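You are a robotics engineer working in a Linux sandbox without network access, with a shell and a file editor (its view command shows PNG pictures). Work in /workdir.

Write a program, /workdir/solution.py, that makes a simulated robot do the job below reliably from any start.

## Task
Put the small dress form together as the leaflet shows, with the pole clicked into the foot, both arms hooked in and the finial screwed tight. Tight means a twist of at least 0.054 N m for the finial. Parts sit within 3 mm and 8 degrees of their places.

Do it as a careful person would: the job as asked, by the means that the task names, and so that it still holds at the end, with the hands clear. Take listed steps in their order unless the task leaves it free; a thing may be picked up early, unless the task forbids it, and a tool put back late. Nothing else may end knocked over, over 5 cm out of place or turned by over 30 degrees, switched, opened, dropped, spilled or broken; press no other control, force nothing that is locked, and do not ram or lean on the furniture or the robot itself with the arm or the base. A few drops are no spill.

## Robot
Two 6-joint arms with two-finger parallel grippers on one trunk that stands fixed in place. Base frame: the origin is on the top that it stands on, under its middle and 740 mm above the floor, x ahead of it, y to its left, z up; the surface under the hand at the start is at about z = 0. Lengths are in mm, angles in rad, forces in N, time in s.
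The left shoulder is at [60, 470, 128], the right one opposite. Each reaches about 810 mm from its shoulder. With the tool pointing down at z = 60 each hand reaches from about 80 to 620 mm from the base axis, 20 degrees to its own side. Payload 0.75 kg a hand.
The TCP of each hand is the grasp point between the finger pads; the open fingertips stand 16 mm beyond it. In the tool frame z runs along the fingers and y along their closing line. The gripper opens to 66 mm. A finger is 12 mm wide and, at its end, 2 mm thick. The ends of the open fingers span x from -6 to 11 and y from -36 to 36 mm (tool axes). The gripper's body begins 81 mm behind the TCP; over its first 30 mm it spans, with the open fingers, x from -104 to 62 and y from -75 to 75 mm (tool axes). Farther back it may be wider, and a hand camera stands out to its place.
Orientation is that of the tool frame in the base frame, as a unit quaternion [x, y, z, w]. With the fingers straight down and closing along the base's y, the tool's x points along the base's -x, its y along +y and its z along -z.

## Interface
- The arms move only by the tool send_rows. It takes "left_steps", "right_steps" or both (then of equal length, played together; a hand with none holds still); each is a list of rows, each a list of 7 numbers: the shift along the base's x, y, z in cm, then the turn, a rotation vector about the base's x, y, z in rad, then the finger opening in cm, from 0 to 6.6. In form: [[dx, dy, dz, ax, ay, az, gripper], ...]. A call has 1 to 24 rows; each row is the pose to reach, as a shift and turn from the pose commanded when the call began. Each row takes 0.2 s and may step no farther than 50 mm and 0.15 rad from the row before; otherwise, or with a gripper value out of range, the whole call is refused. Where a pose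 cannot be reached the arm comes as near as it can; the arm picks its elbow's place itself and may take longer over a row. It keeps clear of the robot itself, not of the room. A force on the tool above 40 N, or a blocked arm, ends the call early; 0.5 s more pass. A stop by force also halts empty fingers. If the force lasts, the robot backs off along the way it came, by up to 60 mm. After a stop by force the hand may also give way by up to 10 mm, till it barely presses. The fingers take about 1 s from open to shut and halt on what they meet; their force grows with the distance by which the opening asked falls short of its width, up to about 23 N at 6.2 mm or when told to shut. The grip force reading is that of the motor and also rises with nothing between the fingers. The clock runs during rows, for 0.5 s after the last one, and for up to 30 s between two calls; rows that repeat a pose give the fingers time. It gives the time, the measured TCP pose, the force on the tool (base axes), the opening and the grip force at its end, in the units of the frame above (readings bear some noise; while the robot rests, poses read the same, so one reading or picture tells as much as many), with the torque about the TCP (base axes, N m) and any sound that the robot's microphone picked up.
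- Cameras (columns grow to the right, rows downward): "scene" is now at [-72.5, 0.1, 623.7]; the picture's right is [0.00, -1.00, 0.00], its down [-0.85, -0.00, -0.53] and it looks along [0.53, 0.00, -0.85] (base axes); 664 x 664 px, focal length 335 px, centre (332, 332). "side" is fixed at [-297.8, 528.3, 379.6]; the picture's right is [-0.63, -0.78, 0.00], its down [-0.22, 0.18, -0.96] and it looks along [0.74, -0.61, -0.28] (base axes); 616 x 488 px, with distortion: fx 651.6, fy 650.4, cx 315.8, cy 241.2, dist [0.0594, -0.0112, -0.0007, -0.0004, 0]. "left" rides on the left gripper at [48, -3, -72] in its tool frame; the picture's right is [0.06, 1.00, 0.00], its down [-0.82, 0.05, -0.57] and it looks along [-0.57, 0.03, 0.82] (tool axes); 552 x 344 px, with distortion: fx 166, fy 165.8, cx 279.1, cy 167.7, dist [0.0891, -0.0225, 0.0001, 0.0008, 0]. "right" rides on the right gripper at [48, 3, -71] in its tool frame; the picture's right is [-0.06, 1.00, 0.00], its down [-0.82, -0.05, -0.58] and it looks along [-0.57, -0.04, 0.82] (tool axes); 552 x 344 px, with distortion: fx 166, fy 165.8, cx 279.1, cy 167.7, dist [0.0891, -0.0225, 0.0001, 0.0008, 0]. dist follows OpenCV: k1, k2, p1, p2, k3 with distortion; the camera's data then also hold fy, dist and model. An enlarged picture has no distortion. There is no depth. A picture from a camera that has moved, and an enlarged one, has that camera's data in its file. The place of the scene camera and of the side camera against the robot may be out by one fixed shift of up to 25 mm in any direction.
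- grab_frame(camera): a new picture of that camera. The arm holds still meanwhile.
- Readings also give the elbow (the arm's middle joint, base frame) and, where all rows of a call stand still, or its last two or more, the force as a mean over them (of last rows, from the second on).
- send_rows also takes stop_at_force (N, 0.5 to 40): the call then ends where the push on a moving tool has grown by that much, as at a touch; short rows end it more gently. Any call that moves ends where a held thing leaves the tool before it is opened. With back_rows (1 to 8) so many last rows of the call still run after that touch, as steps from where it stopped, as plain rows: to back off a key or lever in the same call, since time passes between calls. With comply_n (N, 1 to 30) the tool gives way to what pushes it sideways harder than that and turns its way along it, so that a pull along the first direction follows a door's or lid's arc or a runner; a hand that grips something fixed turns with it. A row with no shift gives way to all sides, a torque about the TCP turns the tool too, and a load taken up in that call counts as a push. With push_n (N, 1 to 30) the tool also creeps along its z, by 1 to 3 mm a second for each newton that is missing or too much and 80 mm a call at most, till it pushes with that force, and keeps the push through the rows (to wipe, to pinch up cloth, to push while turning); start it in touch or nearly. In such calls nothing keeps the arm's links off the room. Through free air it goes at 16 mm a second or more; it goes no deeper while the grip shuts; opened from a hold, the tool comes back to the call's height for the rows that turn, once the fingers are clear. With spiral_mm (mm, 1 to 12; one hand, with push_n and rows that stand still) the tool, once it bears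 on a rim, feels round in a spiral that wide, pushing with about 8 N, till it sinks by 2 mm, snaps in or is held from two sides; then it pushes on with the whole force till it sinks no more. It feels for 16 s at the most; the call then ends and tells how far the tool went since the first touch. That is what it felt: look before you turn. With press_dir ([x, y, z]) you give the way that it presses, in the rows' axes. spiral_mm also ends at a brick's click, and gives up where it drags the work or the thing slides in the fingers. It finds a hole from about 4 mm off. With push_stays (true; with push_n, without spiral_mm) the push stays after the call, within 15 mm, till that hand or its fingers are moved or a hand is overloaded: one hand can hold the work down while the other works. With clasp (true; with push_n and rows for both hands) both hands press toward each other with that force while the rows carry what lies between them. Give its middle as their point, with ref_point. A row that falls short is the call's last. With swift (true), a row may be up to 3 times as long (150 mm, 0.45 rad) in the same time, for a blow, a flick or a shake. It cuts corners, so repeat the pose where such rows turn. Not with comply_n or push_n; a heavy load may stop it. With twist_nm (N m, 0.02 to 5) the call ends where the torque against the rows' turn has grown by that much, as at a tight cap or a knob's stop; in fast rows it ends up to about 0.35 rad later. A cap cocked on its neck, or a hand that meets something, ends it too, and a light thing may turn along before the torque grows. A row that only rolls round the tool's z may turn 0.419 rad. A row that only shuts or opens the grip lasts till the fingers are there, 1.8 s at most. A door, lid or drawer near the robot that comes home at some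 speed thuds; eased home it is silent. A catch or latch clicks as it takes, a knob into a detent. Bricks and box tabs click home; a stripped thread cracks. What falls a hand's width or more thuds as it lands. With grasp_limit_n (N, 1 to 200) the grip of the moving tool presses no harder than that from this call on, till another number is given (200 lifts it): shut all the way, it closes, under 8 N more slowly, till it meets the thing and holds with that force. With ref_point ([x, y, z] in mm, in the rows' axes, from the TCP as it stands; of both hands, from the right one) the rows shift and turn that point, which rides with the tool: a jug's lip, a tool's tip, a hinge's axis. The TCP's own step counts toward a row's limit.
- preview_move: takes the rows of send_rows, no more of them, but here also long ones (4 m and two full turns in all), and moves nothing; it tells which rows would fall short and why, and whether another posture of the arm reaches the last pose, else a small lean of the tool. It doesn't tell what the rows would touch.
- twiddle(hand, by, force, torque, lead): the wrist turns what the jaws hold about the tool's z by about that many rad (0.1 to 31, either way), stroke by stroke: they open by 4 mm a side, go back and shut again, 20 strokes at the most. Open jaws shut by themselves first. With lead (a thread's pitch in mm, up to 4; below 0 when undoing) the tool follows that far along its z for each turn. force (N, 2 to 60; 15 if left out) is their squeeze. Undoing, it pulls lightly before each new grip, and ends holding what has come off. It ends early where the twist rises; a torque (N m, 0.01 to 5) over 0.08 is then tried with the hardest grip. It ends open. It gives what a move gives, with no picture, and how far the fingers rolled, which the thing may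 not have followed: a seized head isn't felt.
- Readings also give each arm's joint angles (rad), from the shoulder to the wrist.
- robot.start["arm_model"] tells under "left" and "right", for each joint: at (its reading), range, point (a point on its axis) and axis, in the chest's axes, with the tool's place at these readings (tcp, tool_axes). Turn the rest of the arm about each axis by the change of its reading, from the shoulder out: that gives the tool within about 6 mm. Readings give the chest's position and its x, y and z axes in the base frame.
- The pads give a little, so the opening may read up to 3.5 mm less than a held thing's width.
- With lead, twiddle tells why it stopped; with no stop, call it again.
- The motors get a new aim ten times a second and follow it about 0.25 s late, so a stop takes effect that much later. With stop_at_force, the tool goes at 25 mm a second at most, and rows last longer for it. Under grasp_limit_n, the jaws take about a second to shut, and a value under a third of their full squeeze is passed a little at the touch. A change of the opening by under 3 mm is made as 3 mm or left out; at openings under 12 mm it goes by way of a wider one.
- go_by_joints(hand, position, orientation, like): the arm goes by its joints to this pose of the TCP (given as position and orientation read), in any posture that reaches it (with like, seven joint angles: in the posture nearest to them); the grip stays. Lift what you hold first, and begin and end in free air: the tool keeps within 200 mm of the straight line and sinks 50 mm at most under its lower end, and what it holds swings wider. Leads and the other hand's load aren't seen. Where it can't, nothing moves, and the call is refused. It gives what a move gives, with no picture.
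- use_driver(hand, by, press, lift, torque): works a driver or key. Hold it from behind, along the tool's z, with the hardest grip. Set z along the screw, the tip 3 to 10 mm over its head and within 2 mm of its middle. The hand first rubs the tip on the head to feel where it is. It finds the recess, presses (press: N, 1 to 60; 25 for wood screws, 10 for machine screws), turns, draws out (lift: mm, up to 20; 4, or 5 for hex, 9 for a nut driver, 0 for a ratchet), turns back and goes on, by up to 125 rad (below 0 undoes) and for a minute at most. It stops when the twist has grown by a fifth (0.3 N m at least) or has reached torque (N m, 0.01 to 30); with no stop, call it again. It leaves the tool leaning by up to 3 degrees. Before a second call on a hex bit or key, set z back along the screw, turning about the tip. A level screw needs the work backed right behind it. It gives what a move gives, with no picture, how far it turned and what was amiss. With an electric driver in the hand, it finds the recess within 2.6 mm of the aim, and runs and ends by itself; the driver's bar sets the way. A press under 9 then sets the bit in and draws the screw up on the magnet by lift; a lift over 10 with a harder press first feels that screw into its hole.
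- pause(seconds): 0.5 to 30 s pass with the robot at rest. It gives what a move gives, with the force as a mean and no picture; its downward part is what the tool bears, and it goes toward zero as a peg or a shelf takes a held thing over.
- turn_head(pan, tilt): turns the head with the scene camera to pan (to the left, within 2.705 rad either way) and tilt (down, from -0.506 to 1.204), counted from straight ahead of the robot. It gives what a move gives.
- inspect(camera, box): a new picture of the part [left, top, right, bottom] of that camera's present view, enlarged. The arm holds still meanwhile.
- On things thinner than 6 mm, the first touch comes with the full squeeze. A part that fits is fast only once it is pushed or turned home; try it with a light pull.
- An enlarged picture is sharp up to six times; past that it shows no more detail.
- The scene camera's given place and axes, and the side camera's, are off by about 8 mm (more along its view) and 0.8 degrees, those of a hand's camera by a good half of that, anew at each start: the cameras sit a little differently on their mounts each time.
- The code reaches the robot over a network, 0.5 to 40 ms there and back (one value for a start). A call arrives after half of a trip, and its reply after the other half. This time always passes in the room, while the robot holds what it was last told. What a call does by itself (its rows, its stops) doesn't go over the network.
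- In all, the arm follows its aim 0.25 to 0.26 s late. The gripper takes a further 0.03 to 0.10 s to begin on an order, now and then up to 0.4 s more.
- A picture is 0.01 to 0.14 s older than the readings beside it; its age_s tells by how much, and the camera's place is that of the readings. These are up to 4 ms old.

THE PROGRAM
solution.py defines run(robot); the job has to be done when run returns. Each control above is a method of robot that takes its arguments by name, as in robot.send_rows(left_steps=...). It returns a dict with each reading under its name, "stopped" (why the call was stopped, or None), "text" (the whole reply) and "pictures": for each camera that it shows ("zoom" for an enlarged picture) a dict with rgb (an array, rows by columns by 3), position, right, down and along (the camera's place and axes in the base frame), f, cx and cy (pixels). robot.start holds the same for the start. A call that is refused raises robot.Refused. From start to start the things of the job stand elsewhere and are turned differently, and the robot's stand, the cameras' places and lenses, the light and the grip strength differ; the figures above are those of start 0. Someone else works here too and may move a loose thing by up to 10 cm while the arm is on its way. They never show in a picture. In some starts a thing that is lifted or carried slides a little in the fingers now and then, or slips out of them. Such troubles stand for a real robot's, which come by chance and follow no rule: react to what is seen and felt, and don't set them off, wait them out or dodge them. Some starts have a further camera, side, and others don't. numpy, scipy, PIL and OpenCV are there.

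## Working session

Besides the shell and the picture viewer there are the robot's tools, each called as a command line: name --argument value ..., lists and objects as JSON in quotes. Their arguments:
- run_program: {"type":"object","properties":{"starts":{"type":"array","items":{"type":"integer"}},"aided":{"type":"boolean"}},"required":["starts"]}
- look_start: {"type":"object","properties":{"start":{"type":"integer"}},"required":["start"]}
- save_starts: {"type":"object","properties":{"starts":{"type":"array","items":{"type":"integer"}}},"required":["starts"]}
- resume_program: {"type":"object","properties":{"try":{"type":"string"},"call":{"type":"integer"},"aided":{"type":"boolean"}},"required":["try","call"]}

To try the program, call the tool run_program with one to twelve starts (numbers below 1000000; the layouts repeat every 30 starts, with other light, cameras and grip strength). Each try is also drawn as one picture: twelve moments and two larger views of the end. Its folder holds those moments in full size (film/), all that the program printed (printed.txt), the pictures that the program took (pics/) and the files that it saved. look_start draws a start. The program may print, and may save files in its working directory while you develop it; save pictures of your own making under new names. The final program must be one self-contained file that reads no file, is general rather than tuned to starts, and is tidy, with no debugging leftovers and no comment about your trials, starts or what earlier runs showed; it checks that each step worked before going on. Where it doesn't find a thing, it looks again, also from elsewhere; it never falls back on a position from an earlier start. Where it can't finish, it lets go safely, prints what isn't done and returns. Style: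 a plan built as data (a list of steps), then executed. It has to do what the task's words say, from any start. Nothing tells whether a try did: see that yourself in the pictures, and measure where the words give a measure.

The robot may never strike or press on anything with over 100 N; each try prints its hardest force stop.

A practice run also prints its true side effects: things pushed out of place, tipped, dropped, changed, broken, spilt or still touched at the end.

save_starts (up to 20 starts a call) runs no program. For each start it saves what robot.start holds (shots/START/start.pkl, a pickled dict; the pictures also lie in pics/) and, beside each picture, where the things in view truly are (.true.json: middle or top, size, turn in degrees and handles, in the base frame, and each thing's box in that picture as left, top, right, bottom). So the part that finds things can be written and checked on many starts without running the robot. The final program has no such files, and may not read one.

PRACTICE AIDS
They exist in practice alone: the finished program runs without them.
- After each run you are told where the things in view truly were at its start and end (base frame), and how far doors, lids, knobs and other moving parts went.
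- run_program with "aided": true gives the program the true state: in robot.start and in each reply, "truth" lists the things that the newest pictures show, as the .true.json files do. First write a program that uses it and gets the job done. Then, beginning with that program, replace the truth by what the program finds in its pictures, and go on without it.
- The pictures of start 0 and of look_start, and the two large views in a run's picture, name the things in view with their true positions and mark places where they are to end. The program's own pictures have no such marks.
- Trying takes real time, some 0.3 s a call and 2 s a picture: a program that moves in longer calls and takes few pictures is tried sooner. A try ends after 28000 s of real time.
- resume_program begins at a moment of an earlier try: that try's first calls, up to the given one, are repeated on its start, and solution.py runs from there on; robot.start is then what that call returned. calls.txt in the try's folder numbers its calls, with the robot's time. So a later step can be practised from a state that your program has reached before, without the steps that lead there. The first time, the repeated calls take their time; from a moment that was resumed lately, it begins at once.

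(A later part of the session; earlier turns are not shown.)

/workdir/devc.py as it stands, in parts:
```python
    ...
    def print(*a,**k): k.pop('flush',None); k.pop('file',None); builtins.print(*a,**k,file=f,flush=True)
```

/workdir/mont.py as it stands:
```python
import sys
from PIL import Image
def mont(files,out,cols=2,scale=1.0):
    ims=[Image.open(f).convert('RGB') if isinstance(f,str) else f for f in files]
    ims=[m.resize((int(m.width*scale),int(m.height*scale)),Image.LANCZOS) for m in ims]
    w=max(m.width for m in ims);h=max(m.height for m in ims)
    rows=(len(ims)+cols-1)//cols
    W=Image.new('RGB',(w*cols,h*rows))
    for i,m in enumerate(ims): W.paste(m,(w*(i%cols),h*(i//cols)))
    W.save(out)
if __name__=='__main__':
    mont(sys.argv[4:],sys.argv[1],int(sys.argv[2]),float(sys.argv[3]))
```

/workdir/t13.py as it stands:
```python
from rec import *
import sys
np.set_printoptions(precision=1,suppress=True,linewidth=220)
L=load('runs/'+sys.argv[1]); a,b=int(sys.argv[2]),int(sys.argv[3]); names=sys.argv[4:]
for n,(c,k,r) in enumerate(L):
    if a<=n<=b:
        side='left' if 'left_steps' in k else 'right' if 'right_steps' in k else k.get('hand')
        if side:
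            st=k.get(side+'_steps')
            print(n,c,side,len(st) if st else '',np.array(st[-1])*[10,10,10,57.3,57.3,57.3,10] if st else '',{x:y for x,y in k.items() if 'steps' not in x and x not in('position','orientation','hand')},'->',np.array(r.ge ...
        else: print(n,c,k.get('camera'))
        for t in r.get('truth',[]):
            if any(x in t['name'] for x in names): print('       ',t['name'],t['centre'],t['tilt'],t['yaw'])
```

```bash
cd /workdir && cat ov.sh lg.sh; ./ov.sh 034 | cut -c1-260
```

```text
#!/bin/bash
# overview of troubles in a run: ov.sh 031
for d in runs/$1_start*; do echo "## $d"; sed 's/\[f[0-9]*\]//g' $(ls $d/log.txt $d/printed.txt 2>/dev/null | head -1) | grep -E "^(plan|STRAY|DETOUR|DROP|STOPPED|HEARD|GAVE|DONE|twist|Traceback|CHECK|[a-z ]+: )" | cut -c1-${2:-170} | awk '{ if ($1=="plan") { gsub(/\[[-0-9., ]*\]\)/,")"); gsub(/[\x27]/,""); printf "%s | ", substr($0,6); p=1 } else { if (p) printf "\n"; p=0; print "   "$0 } }'; done
#!/bin/bash
# lg.sh RUN_start from to : the log between two plan steps
sed 's/\[f\([0-9]*\)\]/<\1>/g' $(ls runs/$1/log.txt runs/$1/printed.txt 2>/dev/null | head -1) | awk -v a="===== $2 " -v b="===== $(( ${3:-$2} + 1 )) " 'index($0,b){p=0} index($0,a){p=1} p' | grep -v "^\[('" | cut -c1-${4:-200}
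## runs/034_start10
   CHECK []
pole [(left, goal, 9, [[0.8, 0.0, -0.6], [-1.3, 0.0, 70.2]])] | 
   HEARD snap
wooden stem [(right, goal, 32, [[-0.4, 0.7, -0.6], [3.6, -6.2, 25.4]])] | hip block [(left, lying, 58, [[0.0, 0.0, -1.0], [-3.5, 0.0, 24.0]])] | hip block [(left, goal, 58, [[0.8, -0.0, -0.6], [-1.3, 0.0, 25.2]])] | waist block [(right, goal, 54, [[0.8, -0.0, 
   DETOUR left True
padded arm [(left, air, 18, [[0.0, 1.0, -0.0], [-24.5, -12.0, -31.5]]), (right, goal, 19, [[0.7, -0.0, -0.7], [-28.4, 0.0, 0.8]])] | 
   DETOUR right True
padded arm [(right, air, 43, [[0.0, 0.9, -0.3], [-12.0, -12.5, 4.3]]), (left, goal, 16, [[0.7, -0.3, -0.6], [-29.4, 2.3, -52.0]])] | 
   DETOUR right False
   DETOUR right True
   DETOUR left True
neck block [(left, goal, 31, [[-0.7, 0.0, -0.7], [4.9, -0.0, 25.4]])] | neck plate [(left, goal, 27, [[0.3, 0.6, -0.8], [-1.9, -3.3, 21.3]])] | finial [(right, goal, 27, [[0.0, 0.8, -0.6], [0.0, -6.1, 25.0]])] | 
   twist 13 0.15
   check the form: not seen in place: shoulder block
   check the form: not seen in place: shoulder block
   check the form: not seen in place: shoulder block
   check the form: not seen in place: shoulder block
   check the form: not seen in place: shoulder block
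   DONE 1203 2234
## runs/034_start102
   CHECK ['second arm [-1.2  0.2  1.8] yaw 0 tilt 88/88', 'hip [-0.6 -1.1  1.6] yaw 0 tilt 0/0', 'neck [-1.7 -2.   5.6] yaw -5 tilt 34/34']
pole [(left, goal, 9, [[0.8, 0.0, -0.6], [-1.3, 0.0, 70.2]])] | 
   HEARD snap
wooden stem [(right, goal, 32, [[0.7, 0.4, -0.6], [-6.2, -3.6, 25.4]])] | wooden stem [(right, goal, 31, [[0.8, 0.3, -0.6], [-7.2, -1.8, 25.4]])] | hip block [(left, goal, 58, [[0.7, -0.0, -0.7], [-13.4, 0.0, 24.9]])] | waist block [(right, goal, 54, [[-0.6, 0
   DETOUR right True
chest block [(right, goal, 56, [[0.7, -0.0, -0.7], [-0.4, 0.0, 29.3]])] | chest block [(right, goal, 54, [[0.7, -0.0, -0.7], [5.3, 0.0, 28.9]])] | shoulder block [(left, goal, 56, [[0.7, -0.0, -0.7], [-3.9, 0.0, 26.8]])] | 
   STOPPED left stopped in row 9 (left hand): the held thing left the tool; the commanded pose is now the measured one [0.3, 0.8, 0.0] None
   slide on the shoulder block: the shoulder block did not come up
shoulder block [(left, goal, 56, [[0.7, -0.0, -0.7], [-3.9, 0.0, 26.8]])] | padded arm [(left, air, 43, [[0.0, 0.8, -0.6], [-12.0, -11.8, 7.5]]), (right, goal, 16, [[0.9, -0.0, -0.5], [-26.2, 0.0, -55.0]])] | 
   DETOUR right True
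padded arm [(right, air, 43, [[0.0, 0.9, -0.3], [-12.0, -12.5, 4.3]]), (left, goal, 16, [[0.7, -0.3, -0.6], [-30.8, 2.9, -49.6]])] | 
   DETOUR right False
   DETOUR right True
   DETOUR left True
neck block [(left, goal, 31, [[0.8, -0.0, -0.6], [-7.2, 0.0, 24.4]])] | neck plate [(left, goal, 27, [[-0.4, -0.7, -0.6], [3.6, 6.2, 19.9]])] | finial [(right, goal, 27, [[-0.4, 0.7, -0.6], [3.1, -5.3, 25.0]])] | 
   twist 13 0.1
   DONE 1066 1896
## runs/034_start107
   CHECK ['second arm [-0.9  0.1  1.8] yaw 0 tilt 88/88']
pole [(left, goal, 9, [[0.8, 0.0, -0.6], [-1.3, 0.0, 70.2]])] | 
   HEARD snap
wooden stem [(right, goal, 32, [[0.7, 0.4, -0.6], [-6.2, -3.6, 25.4]])] | hip block [(right, goal, 58, [[0.8, -0.0, -0.6], [-1.3, 0.0, 25.2]])] | 
   DETOUR right False
   DETOUR right True
waist block [(right, goal, 54, [[0.8, -0.0, -0.6], [-4.6, 0.0, 26.5]])] | chest block [(right, goal, 56, [[0.7, -0.0, -0.7], [-0.4, 0.0, 29.3]])] | shoulder block [(left, goal, 56, [[0.6, -0.0, -0.8], [-8.5, 0.0, 22.6]])] | padded arm [(left, air, 43, [[0.0, 0
   DETOUR right True
padded arm [(right, air, 43, [[0.0, 0.9, -0.4], [-12.0, -9.4, 11.7]]), (left, goal, 16, [[0.7, -0.3, -0.6], [-30.8, 2.9, -49.6]])] | 
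   DETOUR right True
   DETOUR left True
neck block [(left, goal, 31, [[-0.7, 0.0, -0.7], [4.9, -0.0, 25.4]])] | neck plate [(left, goal, 27, [[-0.4, -0.7, -0.6], [3.1, 5.3, 20.5]])] | finial [(right, goal, 27, [[-0.4, 0.6, -0.7], [2.5, -4.3, 25.4]])] | 
   twist 13 0.12
   DONE 1050 1921
## runs/034_start111
   CHECK ['second arm [-0.9  0.1  1.4] yaw 0 tilt 88/88']
pole [(left, goal, 9, [[0.8, 0.0, -0.6], [-1.3, 0.0, 70.2]])] | 
   HEARD snap
wooden stem [(right, goal, 32, [[0.8, -0.0, -0.6], [-7.2, 0.0, 28.4]])] | hip block [(left, goal, 58, [[0.8, -0.0, -0.6], [-1.3, 0.0, 29.2]])] | waist block [(right, lying, 54, [[0.3, -0.0, -0.9], [0.2, -0.0, 27.7]])] | 
   DETOUR right True
waist block [(left, goal, 54, [[-0.6, 0.0, -0.8], [3.1, -0.0, 27.1]])] | chest block [(right, goal, 56, [[0.6, -0.0, -0.8], [0.1, -0.0, 29.3]])] | shoulder block [(left, goal, 56, [[-0.7, 0.0, -0.7], [3.9, -0.0, 26.8]])] | padded arm [(left, lying, 43, [[0.0, 
   DETOUR left True
padded arm [(right, air, 18, [[0.0, 1.0, -0.0], [-24.5, -12.0, -31.5]]), (left, goal, 19, [[0.6, -0.0, -0.8], [-29.5, 0.0, 3.4]])] | 
   DETOUR left True
padded arm [(left, air, 16, [[0.0, 0.6, 0.8], [-24.5, -10.4, -66.9]]), (right, goal, 18, [[0.6, -0.0, -0.8], [-27.6, 0.0, -25.9]])] | 
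   DETOUR left True
   DETOUR right False
   DETOUR right True
neck block [(left, goal, 31, [[-0.7, 0.0, -0.7], [4.9, -0.0, 25.4]])] | neck plate [(right, goal, 27, [[0.4, -0.7, -0.6], [-3.1, 5.3, 20.5]])] | 
   DETOUR right True
finial [(left, goal, 27, [[0.7, -0.4, -0.6], [-6.2, 3.6, 24.4]])] | 
   twist 13 0.03
   twist 13 0.13
   DONE 1074 2125
## runs/034_start114
   CHECK ['neck [-164.3  502.5   14.1] yaw 6 tilt 103/0']
pole [(left, goal, 9, [[0.8, 0.0, -0.6], [-1.3, 0.0, 70.2]])] | 
   HEARD snap
wooden stem [(right, goal, 32, [[0.7, 0.4, -0.6], [-4.6, -2.7, 24.0]])] | 
   DETOUR right False
hip block [(left, goal, 58, [[-0.8, 0.0, -0.6], [1.3, -0.0, 25.2]])] | waist block [(right, goal, 54, [[0.3, -0.0, -1.0], [2.4, -0.0, 29.1]])] | 
   DETOUR right True
waist block [(right, goal, 47, [[0.3, 0.0, -1.0], [0.5, -0.0, 33.9]])] | chest block [(right, goal, 56, [[-0.7, 0.0, -0.7], [0.4, -0.0, 29.3]])] | shoulder block [(left, goal, 56, [[0.6, -0.0, -0.8], [-3.1, 0.0, 27.1]])] | padded arm [(left, lying, 43, [[0.0, 
   DETOUR left True
padded arm [(left, air, 18, [[0.0, 1.0, 0.2], [-24.5, -12.4, -33.6]]), (right, goal, 19, [[0.6, -0.0, -0.8], [-29.5, 0.0, 3.4]])] | 
   DETOUR right True
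padded arm [(right, air, 43, [[0.0, 0.9, -0.4], [-12.0, -9.4, 11.7]]), (left, goal, 16, [[0.7, -0.3, -0.6], [-30.8, 2.9, -49.6]])] | 
   DETOUR left True
   STOPPED left left hand out of reach, approached as far as the arm can [0.2, 2.9, 4.9] None
   slide on the neck block: the left arm was stopped on its way: left hand out of reach, approached as far as the arm can
   STOPPED left left hand out of reach, approached as far as the arm can [4.6, -1.8, 0.9] None
   slide on the neck block: the left arm was stopped on its way: left hand out of reach, approached as far as the arm can
   STOPPED left left hand out of reach, approached as far as the arm can [2.7, 2.0, 7.2] None
   slide on the neck block: the left arm was stopped on its way: left hand out of reach, approached as far as the arm can
   STOPPED left left hand out of reach, approached as far as the arm can [2.2, 2.9, 6.5] None
   slide on the neck block: the left arm was stopped on its way: left hand out of reach, approached as far as the arm can
   STOPPED left left hand out of reach, approached as far as the arm can [0.4, 2.8, 5.8] None
   slide on the neck block: the left arm was stopped on its way: left hand out of reach, approached as far as the arm can
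   STOPPED left left hand out of reach, approached as far as the arm can [0.6, 3.9, 4.6] None
   slide on the neck block: the left arm was stopped on its way: left hand out of reach, approached as far as the arm can
   GAVE UP slide on the neck block
## runs/034_start119
   CHECK ['second arm [-0.8  0.1  1.4] yaw 0 tilt 88/88', 'neck [-1.4 -2.   7.9] yaw 3 tilt 34/34']
pole [(left, goal, 9, [[0.8, 0.0, -0.6], [-1.3, 0.0, 70.2]])] | 
   HEARD snap
wooden stem [(right, goal, 32, [[-0.4, 0.7, -0.6], [3.6, -6.2, 25.4]])] | hip block [(left, goal, 58, [[0.8, -0.0, -0.6], [-1.3, 0.0, 25.2]])] | 
   DETOUR left False
hip block [(left, goal, 56, [[0.8, -0.0, -0.5], [3.9, 0.8, 21.5]])] | waist block [(right, goal, 54, [[-0.6, 0.0, -0.8], [3.1, -0.0, 27.1]])] | chest block [(right, goal, 56, [[0.7, -0.0, -0.7], [-0.4, 0.0, 29.3]])] | shoulder block [(left, goal, 56, [[0.6, -0
   DETOUR left True
padded arm [(right, air, 18, [[0.0, 1.0, -0.0], [-24.5, -12.0, -31.5]]), (left, goal, 19, [[0.7, -0.0, -0.7], [-30.5, 0.0, 3.0]])] | 
   DETOUR left True
padded arm [(left, goal, 19, [[0.7, 0.0, -0.7], [-32.1, 0.3, 9.6]])] | padded arm [(right, lying, 43, [[0.0, 0.9, -0.3], [-12.0, -10.1, 10.9]])] | 
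   DETOUR right True
padded arm [(right, lying, 43, [[0.0, 1.0, -0.0], [-12.0, -12.0, 7.0]])] | padded arm [(right, lying, 18, [[0.0, 1.0, -0.0], [-24.5, -12.0, -31.5]])] | padded arm [(right, lying, 18, [[0.0, 1.0, -0.0], [-24.5, -12.0, -31.5]])] | padded arm [(right, lying, 18, 
   hook in the second arm: the padded arm could not be brought into a good grip
padded arm [(right, lying, 18, [[0.0, 1.0, -0.0], [-24.5, -12.0, -31.5]])] | padded arm [(right, lying, 18, [[0.0, 1.0, -0.0], [-24.5, -12.0, -31.5]])] | padded arm [(right, lying, 18, [[0.0, 1.0, -0.0], [-24.5, -12.0, -31.5]])] | padded arm [(right, lying, 18
   hook in the second arm: the padded arm could not be brought into a good grip
padded arm [(right, lying, 18, [[0.0, 1.0, -0.0], [-24.5, -12.0, -31.5]])] | padded arm [(right, lying, 18, [[0.0, 1.0, -0.0], [-24.5, -12.0, -31.5]])] | padded arm [(right, lying, 18, [[0.0, 1.0, -0.0], [-24.5, -12.0, -31.5]])] | padded arm [(right, lying, 18
   hook in the second arm: the padded arm could not be brought into a good grip
padded arm [(right, lying, 18, [[0.0, 1.0, -0.0], [-24.5, -12.0, -31.5]])] | padded arm [(right, lying, 18, [[0.0, 1.0, -0.0], [-24.5, -12.0, -31.5]])] | padded arm [(right, lying, 18, [[0.0, 1.0, -0.0], [-24.5, -12.0, -31.5]])] | padded arm [(right, lying, 18
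   hook in the second arm: the padded arm could not be brought into a good grip
padded arm [(right, lying, 18, [[0.0, 1.0, -0.0], [-24.5, -12.0, -31.5]])] | padded arm [(right, lying, 18, [[0.0, 1.0, -0.0], [-24.5, -12.0, -31.5]])] | padded arm [(right, lying, 18, [[0.0, 1.0, -0.0], [-24.5, -12.0, -31.5]])] | padded arm [(right, lying, 18
   hook in the second arm: the padded arm could not be brought into a good grip
padded arm [(right, lying, 18, [[0.0, 1.0, -0.0], [-24.5, -12.0, -31.5]])] | padded arm [(right, lying, 18, [[0.0, 1.0, -0.0], [-24.5, -12.0, -31.5]])] | padded arm [(right, lying, 18, [[0.0, 1.0, -0.0], [-24.5, -12.0, -31.5]])] | padded arm [(right, lying, 18
   hook in the second arm: the padded arm could not be brought into a good grip
   GAVE UP hook in the second arm
## runs/034_start13
   CHECK ['second arm [-0.8  0.1  1.5] yaw 0 tilt 88/88']
pole [(left, goal, 9, [[0.8, 0.0, -0.6], [-1.3, 0.0, 70.2]])] | pole [(left, goal, 9, [[0.8, 0.0, -0.6], [-1.4, 4.2, 73.9]])] | 
   set the pole into the foot: the pole is not in the hand as it was
pole [(left, goal, 9, [[0.8, 0.0, -0.6], [2.9, 0.2, 68.3]])] | 
   HEARD snap
   DETOUR left False
wooden stem [(right, lying, 32, [[0.0, 0.0, -1.0], [3.0, -1.8, 25.0]])] | 
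   DETOUR right False
wooden stem [(right, goal, 32, [[0.7, 0.4, -0.6], [-6.2, -3.6, 25.4]])] | 
   DETOUR right False
hip block [(left, goal, 58, [[-0.8, 0.0, -0.6], [1.3, -0.0, 25.2]])] | waist block [(right, goal, 54, [[0.6, -0.0, -0.8], [-2.5, 0.0, 29.1]])] | chest block [(right, goal, 56, [[0.8, -0.0, -0.6], [-0.8, 0.0, 29.3]])] | shoulder block [(left, goal, 56, [[0.6, -
   DETOUR left True
padded arm [(left, air, 18, [[0.0, 1.0, -0.1], [-24.5, -11.6, -30.5]]), (right, goal, 19, [[0.7, -0.0, -0.7], [-30.5, 0.0, 3.0]])] | 
   DETOUR right True
padded arm [(right, air, 43, [[0.0, 0.9, -0.4], [-12.0, -9.4, 11.7]]), (left, goal, 16, [[0.7, -0.3, -0.6], [-30.8, 2.9, -49.6]])] | 
   DETOUR right True
   DETOUR left True
neck block [(left, goal, 31, [[-0.4, 0.0, -0.9], [0.1, -0.0, 26.3]])] | neck plate [(left, goal, 27, [[0.6, -0.3, -0.8], [-3.3, 1.9, 21.3]])] | finial [(right, goal, 27, [[0.4, -0.7, -0.6], [-3.1, 5.3, 25.0]])] | 
   twist 13 0.14
   DONE 1032 2089
## runs/034_start20
   CHECK ['second arm [-1.1  0.2  1.6] yaw 0 tilt 88/88']
pole [(left, goal, 9, [[0.8, 0.0, -0.6], [-1.3, 0.0, 70.2]])] | 
   HEARD snap
wooden stem [(right, goal, 32, [[0.4, -0.7, -0.6], [-2.7, 4.6, 24.0]])] | 
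   slide on the stem: the wooden stem is not where it was
   STRAY wooden stem
wooden stem [(right, goal, 32, [[0.4, -0.6, -0.7], [-4.8, 8.3, 24.8]])] | hip block [(left, goal, 58, [[-0.8, 0.0, -0.6], [6.1, -0.0, 37.0]])] | hip block [(left, goal, 56, [[-0.8, -0.0, -0.7], [1.8, 0.9, 42.9]])] | waist block [(right, goal, 54, [[0.9, -0.0, 
   DETOUR left True
   HEARD thud
   STOPPED left stopped in row 21 (left hand): the held thing left the tool; the commanded pose is now the measured one [2.1, -0.3, 1.5] thud
   hook in the first arm: the left arm was stopped on its way: stopped in row 21 (left hand): the held thing left the tool; the commanded pose is now the measured one
padded arm [(left, air, 15, [[0.0, 0.9, 0.3], [-24.5, -10.1, -89.4]]), (right, goal, 19, [[0.8, -0.0, -0.6], [-29.1, 0.0, 0.5]])] | 
   DETOUR left True
   DETOUR right True
   STRAY padded arm
padded arm [(right, air, 16, [[0.0, -1.0, -0.3], [-24.5, 12.5, -60.3]]), (left, goal, 19, [[0.7, -0.0, -0.7], [-30.5, 0.0, 3.0]])] | 
   DETOUR right False
   DETOUR right True
   DETOUR left True
neck block [(left, goal, 31, [[-0.8, 0.0, -0.6], [6.1, -0.0, 25.0]])] | neck plate [(left, goal, 27, [[-0.8, 0.0, -0.6], [6.1, -0.0, 20.5]])] | finial [(right, goal, 27, [[-0.4, 0.7, -0.6], [3.1, -5.3, 25.0]])] | 
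   twist 13 0.07
   twist 13 0.1
   DONE 1184 2114
## runs/034_start8
   CHECK ['second arm [-0.7  0.1  1.5] yaw 0 tilt 88/88']
pole [(left, goal, 9, [[0.8, 0.0, -0.6], [-1.3, 0.0, 70.2]])] | 
   HEARD snap
wooden stem [(right, goal, 32, [[-0.4, 0.7, -0.6], [2.7, -4.6, 24.0]])] | hip block [(left, goal, 58, [[-0.8, 0.0, -0.6], [1.3, -0.0, 25.2]])] | waist block [(right, goal, 54, [[0.7, -0.0, -0.7], [-3.9, 0.0, 26.8]])] | chest block [(right, goal, 56, [[-0.7, 0.
   DETOUR left True
padded arm [(left, air, 18, [[0.0, 1.0, 0.1], [-24.5, -12.3, -32.6]]), (right, goal, 19, [[0.6, -0.0, -0.8], [-29.5, 0.0, 3.4]])] | 
   DETOUR right True
   hook in the first arm: the padded arm does not sit right
   Traceback (most recent call last):
## runs/034_start96
   CHECK ['second arm [-1.3  0.3  1.7] yaw 0 tilt 88/88']
pole [(left, goal, 9, [[0.8, 0.0, -0.6], [-1.3, 0.0, 70.2]])] | pole [(left, goal, 9, [[0.8, 0.0, -0.6], [-1.6, 0.2, 86.3]])] | pole [(left, goal, 9, [[0.8, 0.0, -0.6], [0.3, -1.2, 91.9]])] | 
   HEARD snap
wooden stem [(right, goal, 32, [[0.8, -0.0, -0.6], [-7.2, 0.0, 25.4]])] | hip block [(left, lying, 58, [[0.0, 0.0, -1.0], [-3.5, 0.0, 24.0]])] | hip block [(left, goal, 58, [[0.8, -0.0, -0.6], [-1.3, 0.0, 25.2]])] | hip block [(left, goal, 55, [[0.8, -0.0, -0.
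   DETOUR left True
   DETOUR right True
padded arm [(right, air, 43, [[0.0, 1.0, -0.3], [-12.0, -10.7, 10.0]]), (left, goal, 16, [[0.7, -0.3, -0.6], [-30.8, 2.9, -49.6]])] | 
   DETOUR right False
   DETOUR left True
neck block [(left, goal, 31, [[-0.8, 0.0, -0.6], [6.1, -0.0, 25.0]])] | 
   DETOUR left False
neck plate [(left, lying, 27, [[-0.6, -0.3, -0.8], [7.6, 4.4, 17.1]])] | 
   DETOUR left True
neck plate [(right, goal, 27, [[0.0, -0.8, -0.6], [0.0, 6.1, 20.5]])] | finial [(right, goal, 27, [[0.7, 0.4, -0.6], [-6.2, -3.6, 24.4]])] | 
   twist 13 0.01
   twist 13 0.1
   DONE 1180 2085
```

```bash
cd /workdir && ./lg.sh 034_start8 11 13 | cut -c1-220 | head -70
```

```text
===== 11 hook in the first arm call 467 cpu 91 real 881
form 0 0.86 [0.2, 0.1, 0.0, 0.0, -0.1, 0.1]
plan padded arm [('left', 'lying', 43, [[0.0, 1.0, -0.3], [-12.0, -10.7, 10.0]])]
spot padded arm 0.94 [0.9, -0.0, 0.6, 0.6, -1.1, 0.0] [0.2, 0.2, -0.8]
<46>spot padded arm 0.93 [-0.1, 0.1, -0.1, -1.6, 0.3, 0.2] [-0.2, 0.3, -2.1]
<47>take padded arm opening 41.6 43.0
regard padded arm 0.96 [0.9, 0.4, 1.2, 0.8, -0.1, 0.2] [-0.6, 0.7, -0.1] []
<48>DETOUR left True
regard padded arm 0.94 [0.5, 0.5, -0.8, 1.1, 0.2, -0.0] [-1.1, -1.1, 0.9] []
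<49>sink -2 [0.3, -0.8, -0.0, 0.1, -0.3, -0.2] [-0.8, -4.3, 16.2]
spot padded arm 0.96 [0.2, -0.4, 0.3, -1.3, 2.3, -0.2] [-0.7, -0.2, 0.8]
<50>plan padded arm [('left', 'air', 18, [[0.0, 1.0, 0.1], [-24.5, -12.3, -32.6]]), ('right', 'goal', 19, [[0.6, -0.0, -0.8], [-29.5, 0.0, 3.4]])]
spot padded arm 0.91 [-0.5, -0.3, 0.7, -0.3, 0.1, 0.1] [0.3, 0.0, -0.4]
<51>spot padded arm 0.94 [0.1, 0.0, -0.0, 0.2, -0.2, -0.1] [0.1, 0.1, -0.6]
<52>take padded arm opening 16.8 18.0
regard padded arm 0.84 [-0.3, -0.2, 0.3, -0.2, -0.1, -0.2] [0.3, 0.4, -0.3] []
<53>spot padded arm 0.91 [-1.9, -0.2, 0.4, 0.0, 0.3, -0.2] [1.5, -0.4, 0.2]
<54>spot padded arm 0.9 [0.1, -0.0, -0.0, -0.3, -0.3, -0.5] [0.2, -0.0, -0.2]
<55>take padded arm opening 17.7 19.0
regard padded arm 0.84 [-1.0, -0.3, 0.9, 0.1, 0.3, 0.5] [1.3, -0.1, -0.3] []
<56>DETOUR right True
watch 142 4684.39
regard padded arm 0.8 [0.2, -0.6, -0.7, -0.2, 0.1, -0.0] [0.1, -0.4, 0.2] [[1.6, 0.4, 0.2]]
regard shoulder block 0.89 [0.0, -0.5, 0.0, 0.0, -0.1, -0.2] [0.1, -0.4, 0.2] [[1.6, 0.4, 0.2]]
<57>line up 0 [-0.6, 13.4, -7.0] 1.02
regard padded arm 0.82 [0.2, 0.1, 0.0, 0.0, -0.1, -0.1] [-0.0, -0.3, 0.3] [[1.7, 0.8, 0.2]]
regard shoulder block 0.91 [-0.0, 0.0, 0.0, 0.0, -0.0, 0.0] [-0.0, -0.3, 0.3] [[1.7, 0.8, 0.2]]
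<58>line up 1 [0.7, 3.3, -3.7] 0.37
regard padded arm 0.78 [0.6, -0.5, -0.8, -0.2, 0.1, -0.4] [-0.5, 0.3, 1.1] [[1.8, 0.4, 0.1]]
regard shoulder block 0.85 [-0.1, 0.0, 0.0, 0.0, 0.0, -0.0] [-0.5, 0.3, 1.1] [[1.8, 0.4, 0.1]]
<59>sink -1 [1.3, -0.0, 10.8, 0.6, -0.4, -0.2] [4.3, -0.9, 18.3]
sink -1 [1.6, 2.1, 12.2, 1.8, -0.6, -0.3] [3.3, -2.9, 21.0]
sink -12 [2.9, 0.6, 1.8, 1.8, -0.6, -0.3] [3.9, -1.2, 20.4]
regard padded arm 0.61 [-0.2, -1.1, 0.3, 4.2, -0.0, 1.8] [-0.9, 2.5, -1.3] [[1.9, 1.8, -5.1]]
<60>sits padded arm 0.4 [2.8, -0.4, 1.3, 2.1, 0.3, 1.3]
<61>hook in the first arm: the padded arm does not sit right
TROUBLE in hook in the first arm call 584
STATE t584 call 584
board [-0.1, -0.0, 0.0, 0.0, 0.0, 0.0]
form 0 0.83 [0.5, 0.7, -0.1, 0.0, -0.0, -0.1]
Traceback (most recent call last):
  File "solution.py", line 17, in run
    try: ok=carry_out(w,step)
            ~~~~~~~~~^^^^^^^^
  File "/workdir/snap/034/n_run.py", line 37, in carry_out
    if succeeds(builder, *step):
       ~~~~~~~~^^^^^^^^^^^^^^^^
  File "/workdir/snap/034/n_run.py", line 28, in succeeds
    action(builder, *arguments)
    ~~~~~~^^^^^^^^^^^^^^^^^^^^^
  File "/workdir/snap/034/m_build.py", line 169, in hook
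    self.fit(max(loose, key=rank.get))
    ~~~~~~~~^^^^^^^^^^^^^^^^^^^^^^^^^^
  File "/workdir/snap/034/m_build.py", line 155, in fit
    arm, seat = self.bring(key)
                ~~~~~~~~~~^^^^^
  File "/workdir/snap/034/m_build.py", line 124, in bring
    self.review()
    ~~~~~~~~~~~^^
  File "/workdir/snap/034/l_work.py", line 83, in review
    self.bench.search(self.rig.scene_view)
    ~~~~~~~~~~~~~~~~~^^^^^^^^^^^^^^^^^^^^^
  File "/workdir/snap/034/j_bench.py", line 159, in search
    self.find_fallen(part, self.changes() + [spot for spot, _ in odd_spots(views, self.blockers())], album)
    ~~~~~~~~~~~~~~~~^^^^^^^^^^^^^^^^^^^^^^^^^^^^^^^^^^^^^^^^^^^^^^^^^^^^^^^^^^^^^^^^^^^^^^^^^^^^^^^^^^^^^^^
  File "/workdir/snap/034/j_bench.py", line 201, in find_fallen
    fit = self.lies(part, view, spot)[0]
          ~~~~~~~~~^^^^^^^^^^^^^^^^^^
  File "/workdir/snap/034/j_bench.py", line 192, in lies
    guesses = any_lies(part, view, spot, [other for other in self.placed() if other is not part])
```

```bash
cd /workdir && cat > ov.sh <<'E'
#!/bin/bash
# overview of troubles in a run: ov.sh 031
for d in runs/$1_start*; do echo "## $d"; sed 's/\[f[0-9]*\]//g' $(ls $d/log.txt $d/printed.txt 2>/dev/null | head -1) | grep -E "^(STRAY|DROP|STOPPED|GAVE|DONE|twist|Traceback|CHECK|fallen|examine|[a-z ]+: )" | sed "s/'second arm[^']*',\? \?//" | grep -v "CHECK \[\]" | cut -c1-${2:-130} | uniq -c | sed 's/^ *1 /  /' | head -${3:-14}; done
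E
cd runs/034_start8 && python3 -c "
import sys; sys.path.insert(0,'/workdir')
from mont import mont
from PIL import Image
mont([Image.open('fit%03d.jpg'%n) for n in (59,60,61)],'/workdir/m1.png',1,0.75)"; cd /workdir; python3 t13.py 034_start8 560 584 padded | cut -c1-250
```

```text
560 send_rows right 1 [-1.  -2.2 -8.1 -0.6  0.5  0.2  0. ] {} -> [229.9 -49.9 234.3] F [0.1 1.3 7.2] w 17.6 25.0  
        padded arm [130.0, 8.0, 17.0] 88 0.0
        padded arm [229.0, -33.0, 183.0] 1 -88.0
561 send_rows right 1 [ 1.2 -0.8 -3.6 -0.3 -0.1 -0.3  0. ] {} -> [230.8 -50.3 231.5] F [0.1 1.9 7. ] w 17.6 25.2  
        padded arm [130.0, 8.0, 17.0] 88 0.0
        padded arm [230.0, -34.0, 179.0] 0 -89.0
562 send_rows right 1 [-1.8  0.1  1.2  0.7 -0.1  0.3  0. ] {} -> [230.5 -49.8 230. ] F [1.5 2.  6.3] w 17.6 25.1  
        padded arm [130.0, 8.0, 17.0] 88 0.0
        padded arm [230.0, -33.0, 178.0] 1 -88.0
563 send_rows right 2 [-0.   0.1 -5.4 -0.5 -0.1 -0.1  0. ] {} -> [231.3 -49.7 229.5] F [ 5.6  0.8 13.1] w 17.6 24.7  
        padded arm [130.0, 8.0, 17.0] 88 0.0
        padded arm [231.0, -32.0, 178.0] 1 -89.0
564 send_rows right 2 [ 0.3 -0.2 -4.5 -0.2  0.5  0.1  0. ] {} -> [231.4 -49.5 229.2] F [ 2.8  1.6 13.7] w 17.6 24.7  
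        padded arm [130.0, 8.0, 17.0] 88 0.0
        padded arm [231.0, -32.0, 177.0] 1 -89.0
565 send_rows right 3 [-1.  -0.  -3.4 -0.4 -0.5  0.4  0. ] {} -> [231.8 -50.1 227.5] F [ 3.9  2.5 15.5] w 17.7 24.6  
        padded arm [130.0, 8.0, 17.0] 88 0.0
        padded arm [231.0, -30.0, 177.0] 4 -88.0
566 send_rows right 3 [-0.8 -0.4 -3.2 -0.4  0.4 -0.2  0. ] {} -> [232.  -50.1 225.8] F [-0.3 -4.9  9.6] w 17.6 25.4  
        padded arm [130.0, 8.0, 17.0] 88 0.0
        padded arm [231.0, -29.0, 176.0] 7 -88.0
567 send_rows right 3 [-0.8 -0.4 -3.2 -0.3  0.   0.4  0. ] {} -> [232.  -50.3 225.5] F [ 4.3 -0.9 18.3] w 17.6 25.3  
        padded arm [130.0, 8.0, 17.0] 88 0.0
        padded arm [231.0, -29.0, 176.0] 7 -88.0
568 send_rows right 1 [ 3.4  0.9 21.2  2.9 -1.1 -0.7  0. ] {} -> [232.  -50.3 225.6] F [ -8.3 -11.8  -5.4] w 17.6 25.0  
        padded arm [130.0, 8.0, 17.0] 88 0.0
        padded arm [231.0, -29.0, 176.0] 7 -88.0
569 send_rows right 3 [ -2.    1.2 -20.3  -1.4   1.    0.2   0. ] {} -> [232.4 -48.4 226.3] F [ 3.3 -2.9 21. ] w 17.7 25.1  
        padded arm [130.0, 8.0, 17.0] 88 0.0
        padded arm [232.0, -27.0, 176.0] 6 -88.0
570 send_rows right 1 [ 2.4  0.7 21.2  2.6 -1.1 -0.4  0. ] {} -> [232.3 -48.6 226.3] F [-1.6 -5.5 -1.8] w 17.6 24.8  
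        padded arm [130.0, 8.0, 17.0] 88 0.0
        padded arm [232.0, -27.0, 176.0] 6 -88.0
571 send_rows right 3 [ -3.   -2.3 -21.3  -3.2   1.3   0.5   0. ] {} -> [232.6 -50.1 225.1] F [ 0.7 -5.7 13.3] w 17.6 25.2  
        padded arm [130.0, 8.0, 17.0] 88 0.0
        padded arm [232.0, -29.0, 175.0] 7 -88.0
572 send_rows right 4 [ 0.5  1.6 -1.8  0.6 -0.1 -0.1  0. ] {} -> [232.6 -49.5 218.4] F [ 5.2 -0.4 16.6] w 17.6 25.3  
        padded arm [130.0, 8.0, 17.0] 88 0.0
        padded arm [232.0, -29.0, 168.0] 6 -87.0
573 send_rows right 3 [ 0.1 -0.  -3.  -0.  -0.  -0.   0. ] {} -> [233.3 -49.3 217.4] F [ 0.2 -3.5 13.1] w 17.6 25.2  
        padded arm [130.0, 8.0, 17.0] 88 0.0
        padded arm [232.0, -29.0, 167.0] 6 -87.0
574 send_rows right 3 [ 0.2 -0.1 -3.1 -0.  -0.1 -0.   0. ] {} -> [233.6 -49.3 217. ] F [ 5.  -2.9 19.8] w 17.6 24.7  
        padded arm [130.0, 8.0, 17.0] 88 0.0
        padded arm [233.0, -29.0, 167.0] 6 -87.0
575 send_rows right 4 [ 0.3 -0.2 -3.2 -0.1 -0.1  0.   0. ] {} -> [233.9 -50.  215.9] F [ 3.9 -1.2 20.4] w 17.6 24.7  
        padded arm [130.0, 8.0, 17.0] 88 0.0
        padded arm [233.0, -29.0, 166.0] 6 -87.0
576 send_rows right 1 [ 3.6 -0.4 21.9  2.7 -1.  -0.5  0. ] {} -> [234.1 -50.1 215.9] F [1.3 3.9 3.3] w 17.6 25.1  
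        padded arm [130.0, 8.0, 17.0] 88 0.0
        padded arm [233.0, -29.0, 166.0] 6 -87.0
577 inspect right
        padded arm [130.0, 8.0, 17.0] 88 0.0
        padded arm [233.0, -29.0, 166.0] 6 -87.0
578 inspect scene
        padded arm [130.0, 8.0, 17.0] 88 0.0
        padded arm [233.0, -29.0, 166.0] 6 -87.0
579 inspect left
        padded arm [130.0, 8.0, 17.0] 88 0.0
        padded arm [233.0, -29.0, 166.0] 6 -87.0
580 send_rows right 2 [ 0.   0.   0.   0.   0.   0.  29.6] {} -> [234.1 -50.3 215.7] F [0.2 2.2 1.6] w 29.6 0.0  
        padded arm [130.0, 8.0, 17.0] 88 0.0
        padded arm [233.0, -30.0, 166.0] 5 -87.0
581 send_rows right 11 [ -0.  -35.4  44.4   0.8  -0.7   0.2  29.6] {} -> [235.3 -82.7 249.7] F [-0.5  3.2 -8. ] w 29.6 0.1  
        padded arm [130.0, 8.0, 17.0] 88 0.0
        padded arm [233.0, -30.0, 166.0] 5 -87.0
582 inspect right
        padded arm [130.0, 8.0, 17.0] 88 0.0
        padded arm [233.0, -30.0, 166.0] 5 -87.0
583 inspect scene
        padded arm [130.0, 8.0, 17.0] 88 0.0
        padded arm [233.0, -30.0, 166.0] 5 -87.0
584 inspect left
        padded arm [130.0, 8.0, 17.0] 88 0.0
        padded arm [233.0, -30.0, 166.0] 5 -87.0
```

View /workdir/m1.png

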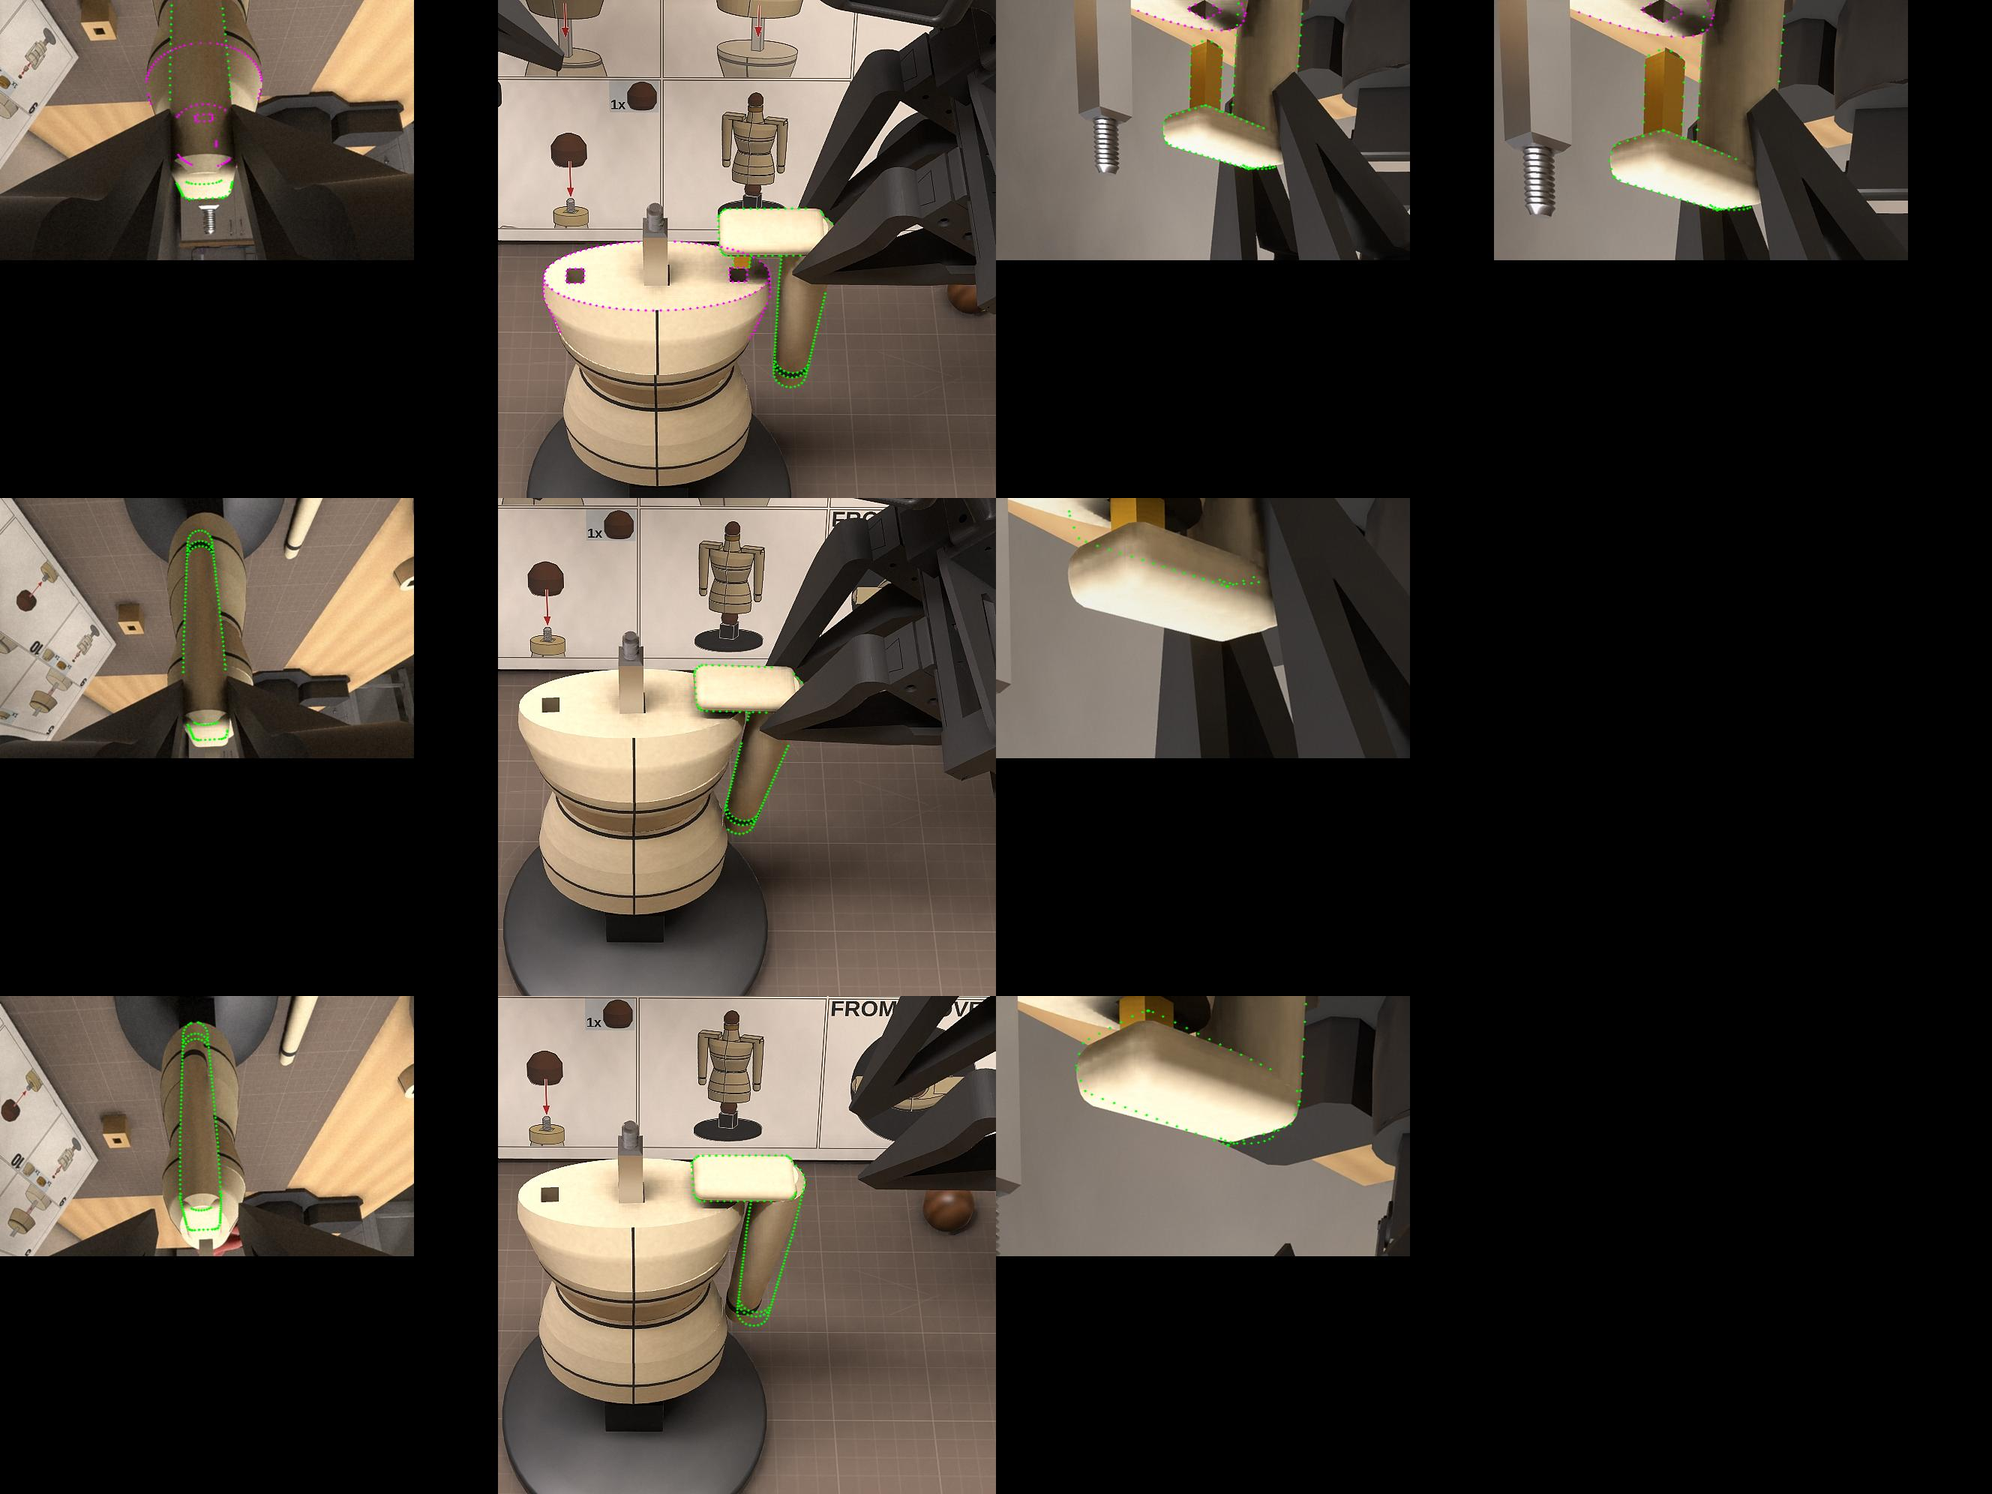

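```bash
cd /workdir && for d in runs/034_start* runs/032_start*; do sed 's/\[f[0-9]*\]//g' $d/log.txt | awk '/===== 11 /{p=1} /===== 13 /{p=0} p' | grep -B4 "^sits padded" | grep -E "^(sink|regard padded|sits)" | awk '{ if ($1=="sink") printf "sink %s>%s | ", $2, $5; else if ($1=="regard") printf "reg %s z%s r%s%s | ", $4,$7,$8,$9; else print $4,$5,$6,$7,$8,$9,$10 }'; done; echo; grep -h -o "sits [a-z ]* 0.[0-9]* \[.*" runs/034_start*/log.txt | grep -v padded | python3 -c "
import sys,re,numpy as np,collections
D=collections.defaultdict(list)
for l in sys.stdin:
    m=re.match(r'sits ([a-z ]+) ([0-9.]+) (\[.*\])',l); D[m[1]].append([float(m[2])]+eval(m[3]))
for k,v in D.items(): v=np.array(v); print(k,len(v),v[:,0].min(),np.abs(v[:,1:]).max(0))"
```

```text
sink 7>7.0, | sink -3>-0.0, | reg 0.78 z2.1, r0.1,-0.1, | 0.75 [-0.5, 0.4, 1.0, 0.4, 0.1, -0.5]
sink 8>8.4, | sink -3>0.2, | reg 0.83 z0.4, r-0.1,-0.0, | 0.83 [-0.4, -0.1, 1.1, -1.3, -0.1, 0.1]
sink 9>10.2, | sink -2>-0.3, | reg 0.83 z1.3, r0.1,-0.0, | 0.82 [-0.3, -0.3, 1.2, 2.8, -0.2, -0.7]
sink 10>9.6, | sink -3>0.1, | reg 0.81 z0.8, r-0.1,-0.0, | 0.81 [-1.0, 0.2, 2.0, -2.9, 0.5, 0.3]
sink 6>7.2, | sink -3>-0.1, | reg 0.81 z1.5, r0.3,-0.1, | 0.79 [0.0, 0.2, 1.7, 1.2, 0.0, -0.4]
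sink 4>5.4, | sink -3>-0.2, | reg 0.86 z1.5, r-1.1,0.2, | 0.84 [-0.6, 0.3, 1.8, -3.4, 0.9, 1.0]
sink 9>9.8, | sink -2>0.1, | reg 0.74 z1.5, r-0.1,-0.1, | 0.77 [-0.5, -0.5, 1.8, -0.9, 0.0, 0.2]
sink 9>8.3, | sink -3>0.4, | reg 0.77 z0.6, r1.2,-0.1, | 0.7 [-0.5, -0.1, 1.6, 2.8, -0.4, -0.4]
sink 4>4.7, | sink -3>0.2, | reg 0.75 z1.7, r0.3,-0.1, | 0.75 [-0.8, 0.8, 0.4, 0.5, 0.1, -0.8]
sink 6>6.5, | sink -3>-0.3, | reg 0.83 z0.9, r-0.7,0.1, | 0.82 [-0.2, 0.3, 1.4, -3.3, 0.4, 0.3]
sink 9>10.0, | sink -2>0.2, | reg 0.81 z1.3, r-0.1,-0.2, | 0.79 [-1.6, -0.3, 1.6, -0.8, 0.2, 0.1]
sink 1>11.6, | sink -9>3.6, | sink -3>-1.0, | reg 0.69 z1.0, r3.7,0.5, | 0.53 [1.6, 0.5, -0.8, 1.0, 0.8, -0.2]
sink 11>10.8, | sink -2>0.1, | reg 0.86 z1.4, r-0.1,-0.0, | 0.85 [-0.3, 0.3, 2.0, -3.2, 0.2, 0.3]
sink 11>10.0, | sink -2>0.2, | reg 0.77 z0.8, r0.0,-0.0, | 0.72 [-0.1, -0.6, 0.9, 3.5, 0.4, -0.7]
0.14 [-0.4, -2.3, -1.4, -0.9, -0.8, 0.1]
sink 8>9.0, | sink -3>1.5, | reg 0.83 z1.5, r-0.1,-0.4, | 0.83 [-0.7, -0.3, 1.0, -0.7, 0.0, 0.3]
sink -1>10.8, | sink -1>12.2, | sink -12>1.8, | reg 0.61 z0.3, r4.2,-0.0, | 0.4 [2.8, -0.4, 1.3, 2.1, 0.3, 1.3]
sink 8>9.9, | sink -2>0.0, | reg 0.81 z0.6, r0.0,0.0, | 0.8 [-1.0, -0.2, 1.3, 2.5, -0.5, -0.3]
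sink 8>9.1, | sink -3>0.4, | reg 0.83 z1.5, r-0.1,-0.1, | 0.86 [-1.5, 0.4, 1.9, -3.3, 0.4, 0.4]

pole 10 0.79 [0.9 0.9 1.  0.1 0.1 0. ]
wooden stem 14 0.09 [0.8 0.9 2.2 2.  0.7 1.6]
hip block 14 0.12 [1.9 0.5 2.6 2.7 1.3 4.6]
waist block 10 0.84 [1.  0.4 2.  0.2 0.2 0.4]
chest block 10 0.89 [0.5 0.4 0.7 0.2 0.1 0.6]
shoulder block 12 0.29 [1.7 0.4 1.6 1.6 2.4 1.8]
neck block 33 0.05 [ 0.4  4.4  1.9  1.6  1.3 12.6]
neck plate 7 0.88 [0.7 0.4 0.9 0.2 0.1 1.4]
finial 7 0.91 [0.5 0.7 0.8 0.7 0.5 0. ]sed: can't read runs/032_start10/log.txt: No such file or directory
sed: can't read runs/032_start11/log.txt: No such file or directory
sed: can't read runs/032_start13/log.txt: No such file or directory
sed: can't read runs/032_start20/log.txt: No such file or directory
sed: can't read runs/032_start23/log.txt: No such file or directory
sed: can't read runs/032_start25/log.txt: No such file or directory
sed: can't read runs/032_start5/log.txt: No such file or directory
sed: can't read runs/032_start8/log.txt: No such file or directory
```

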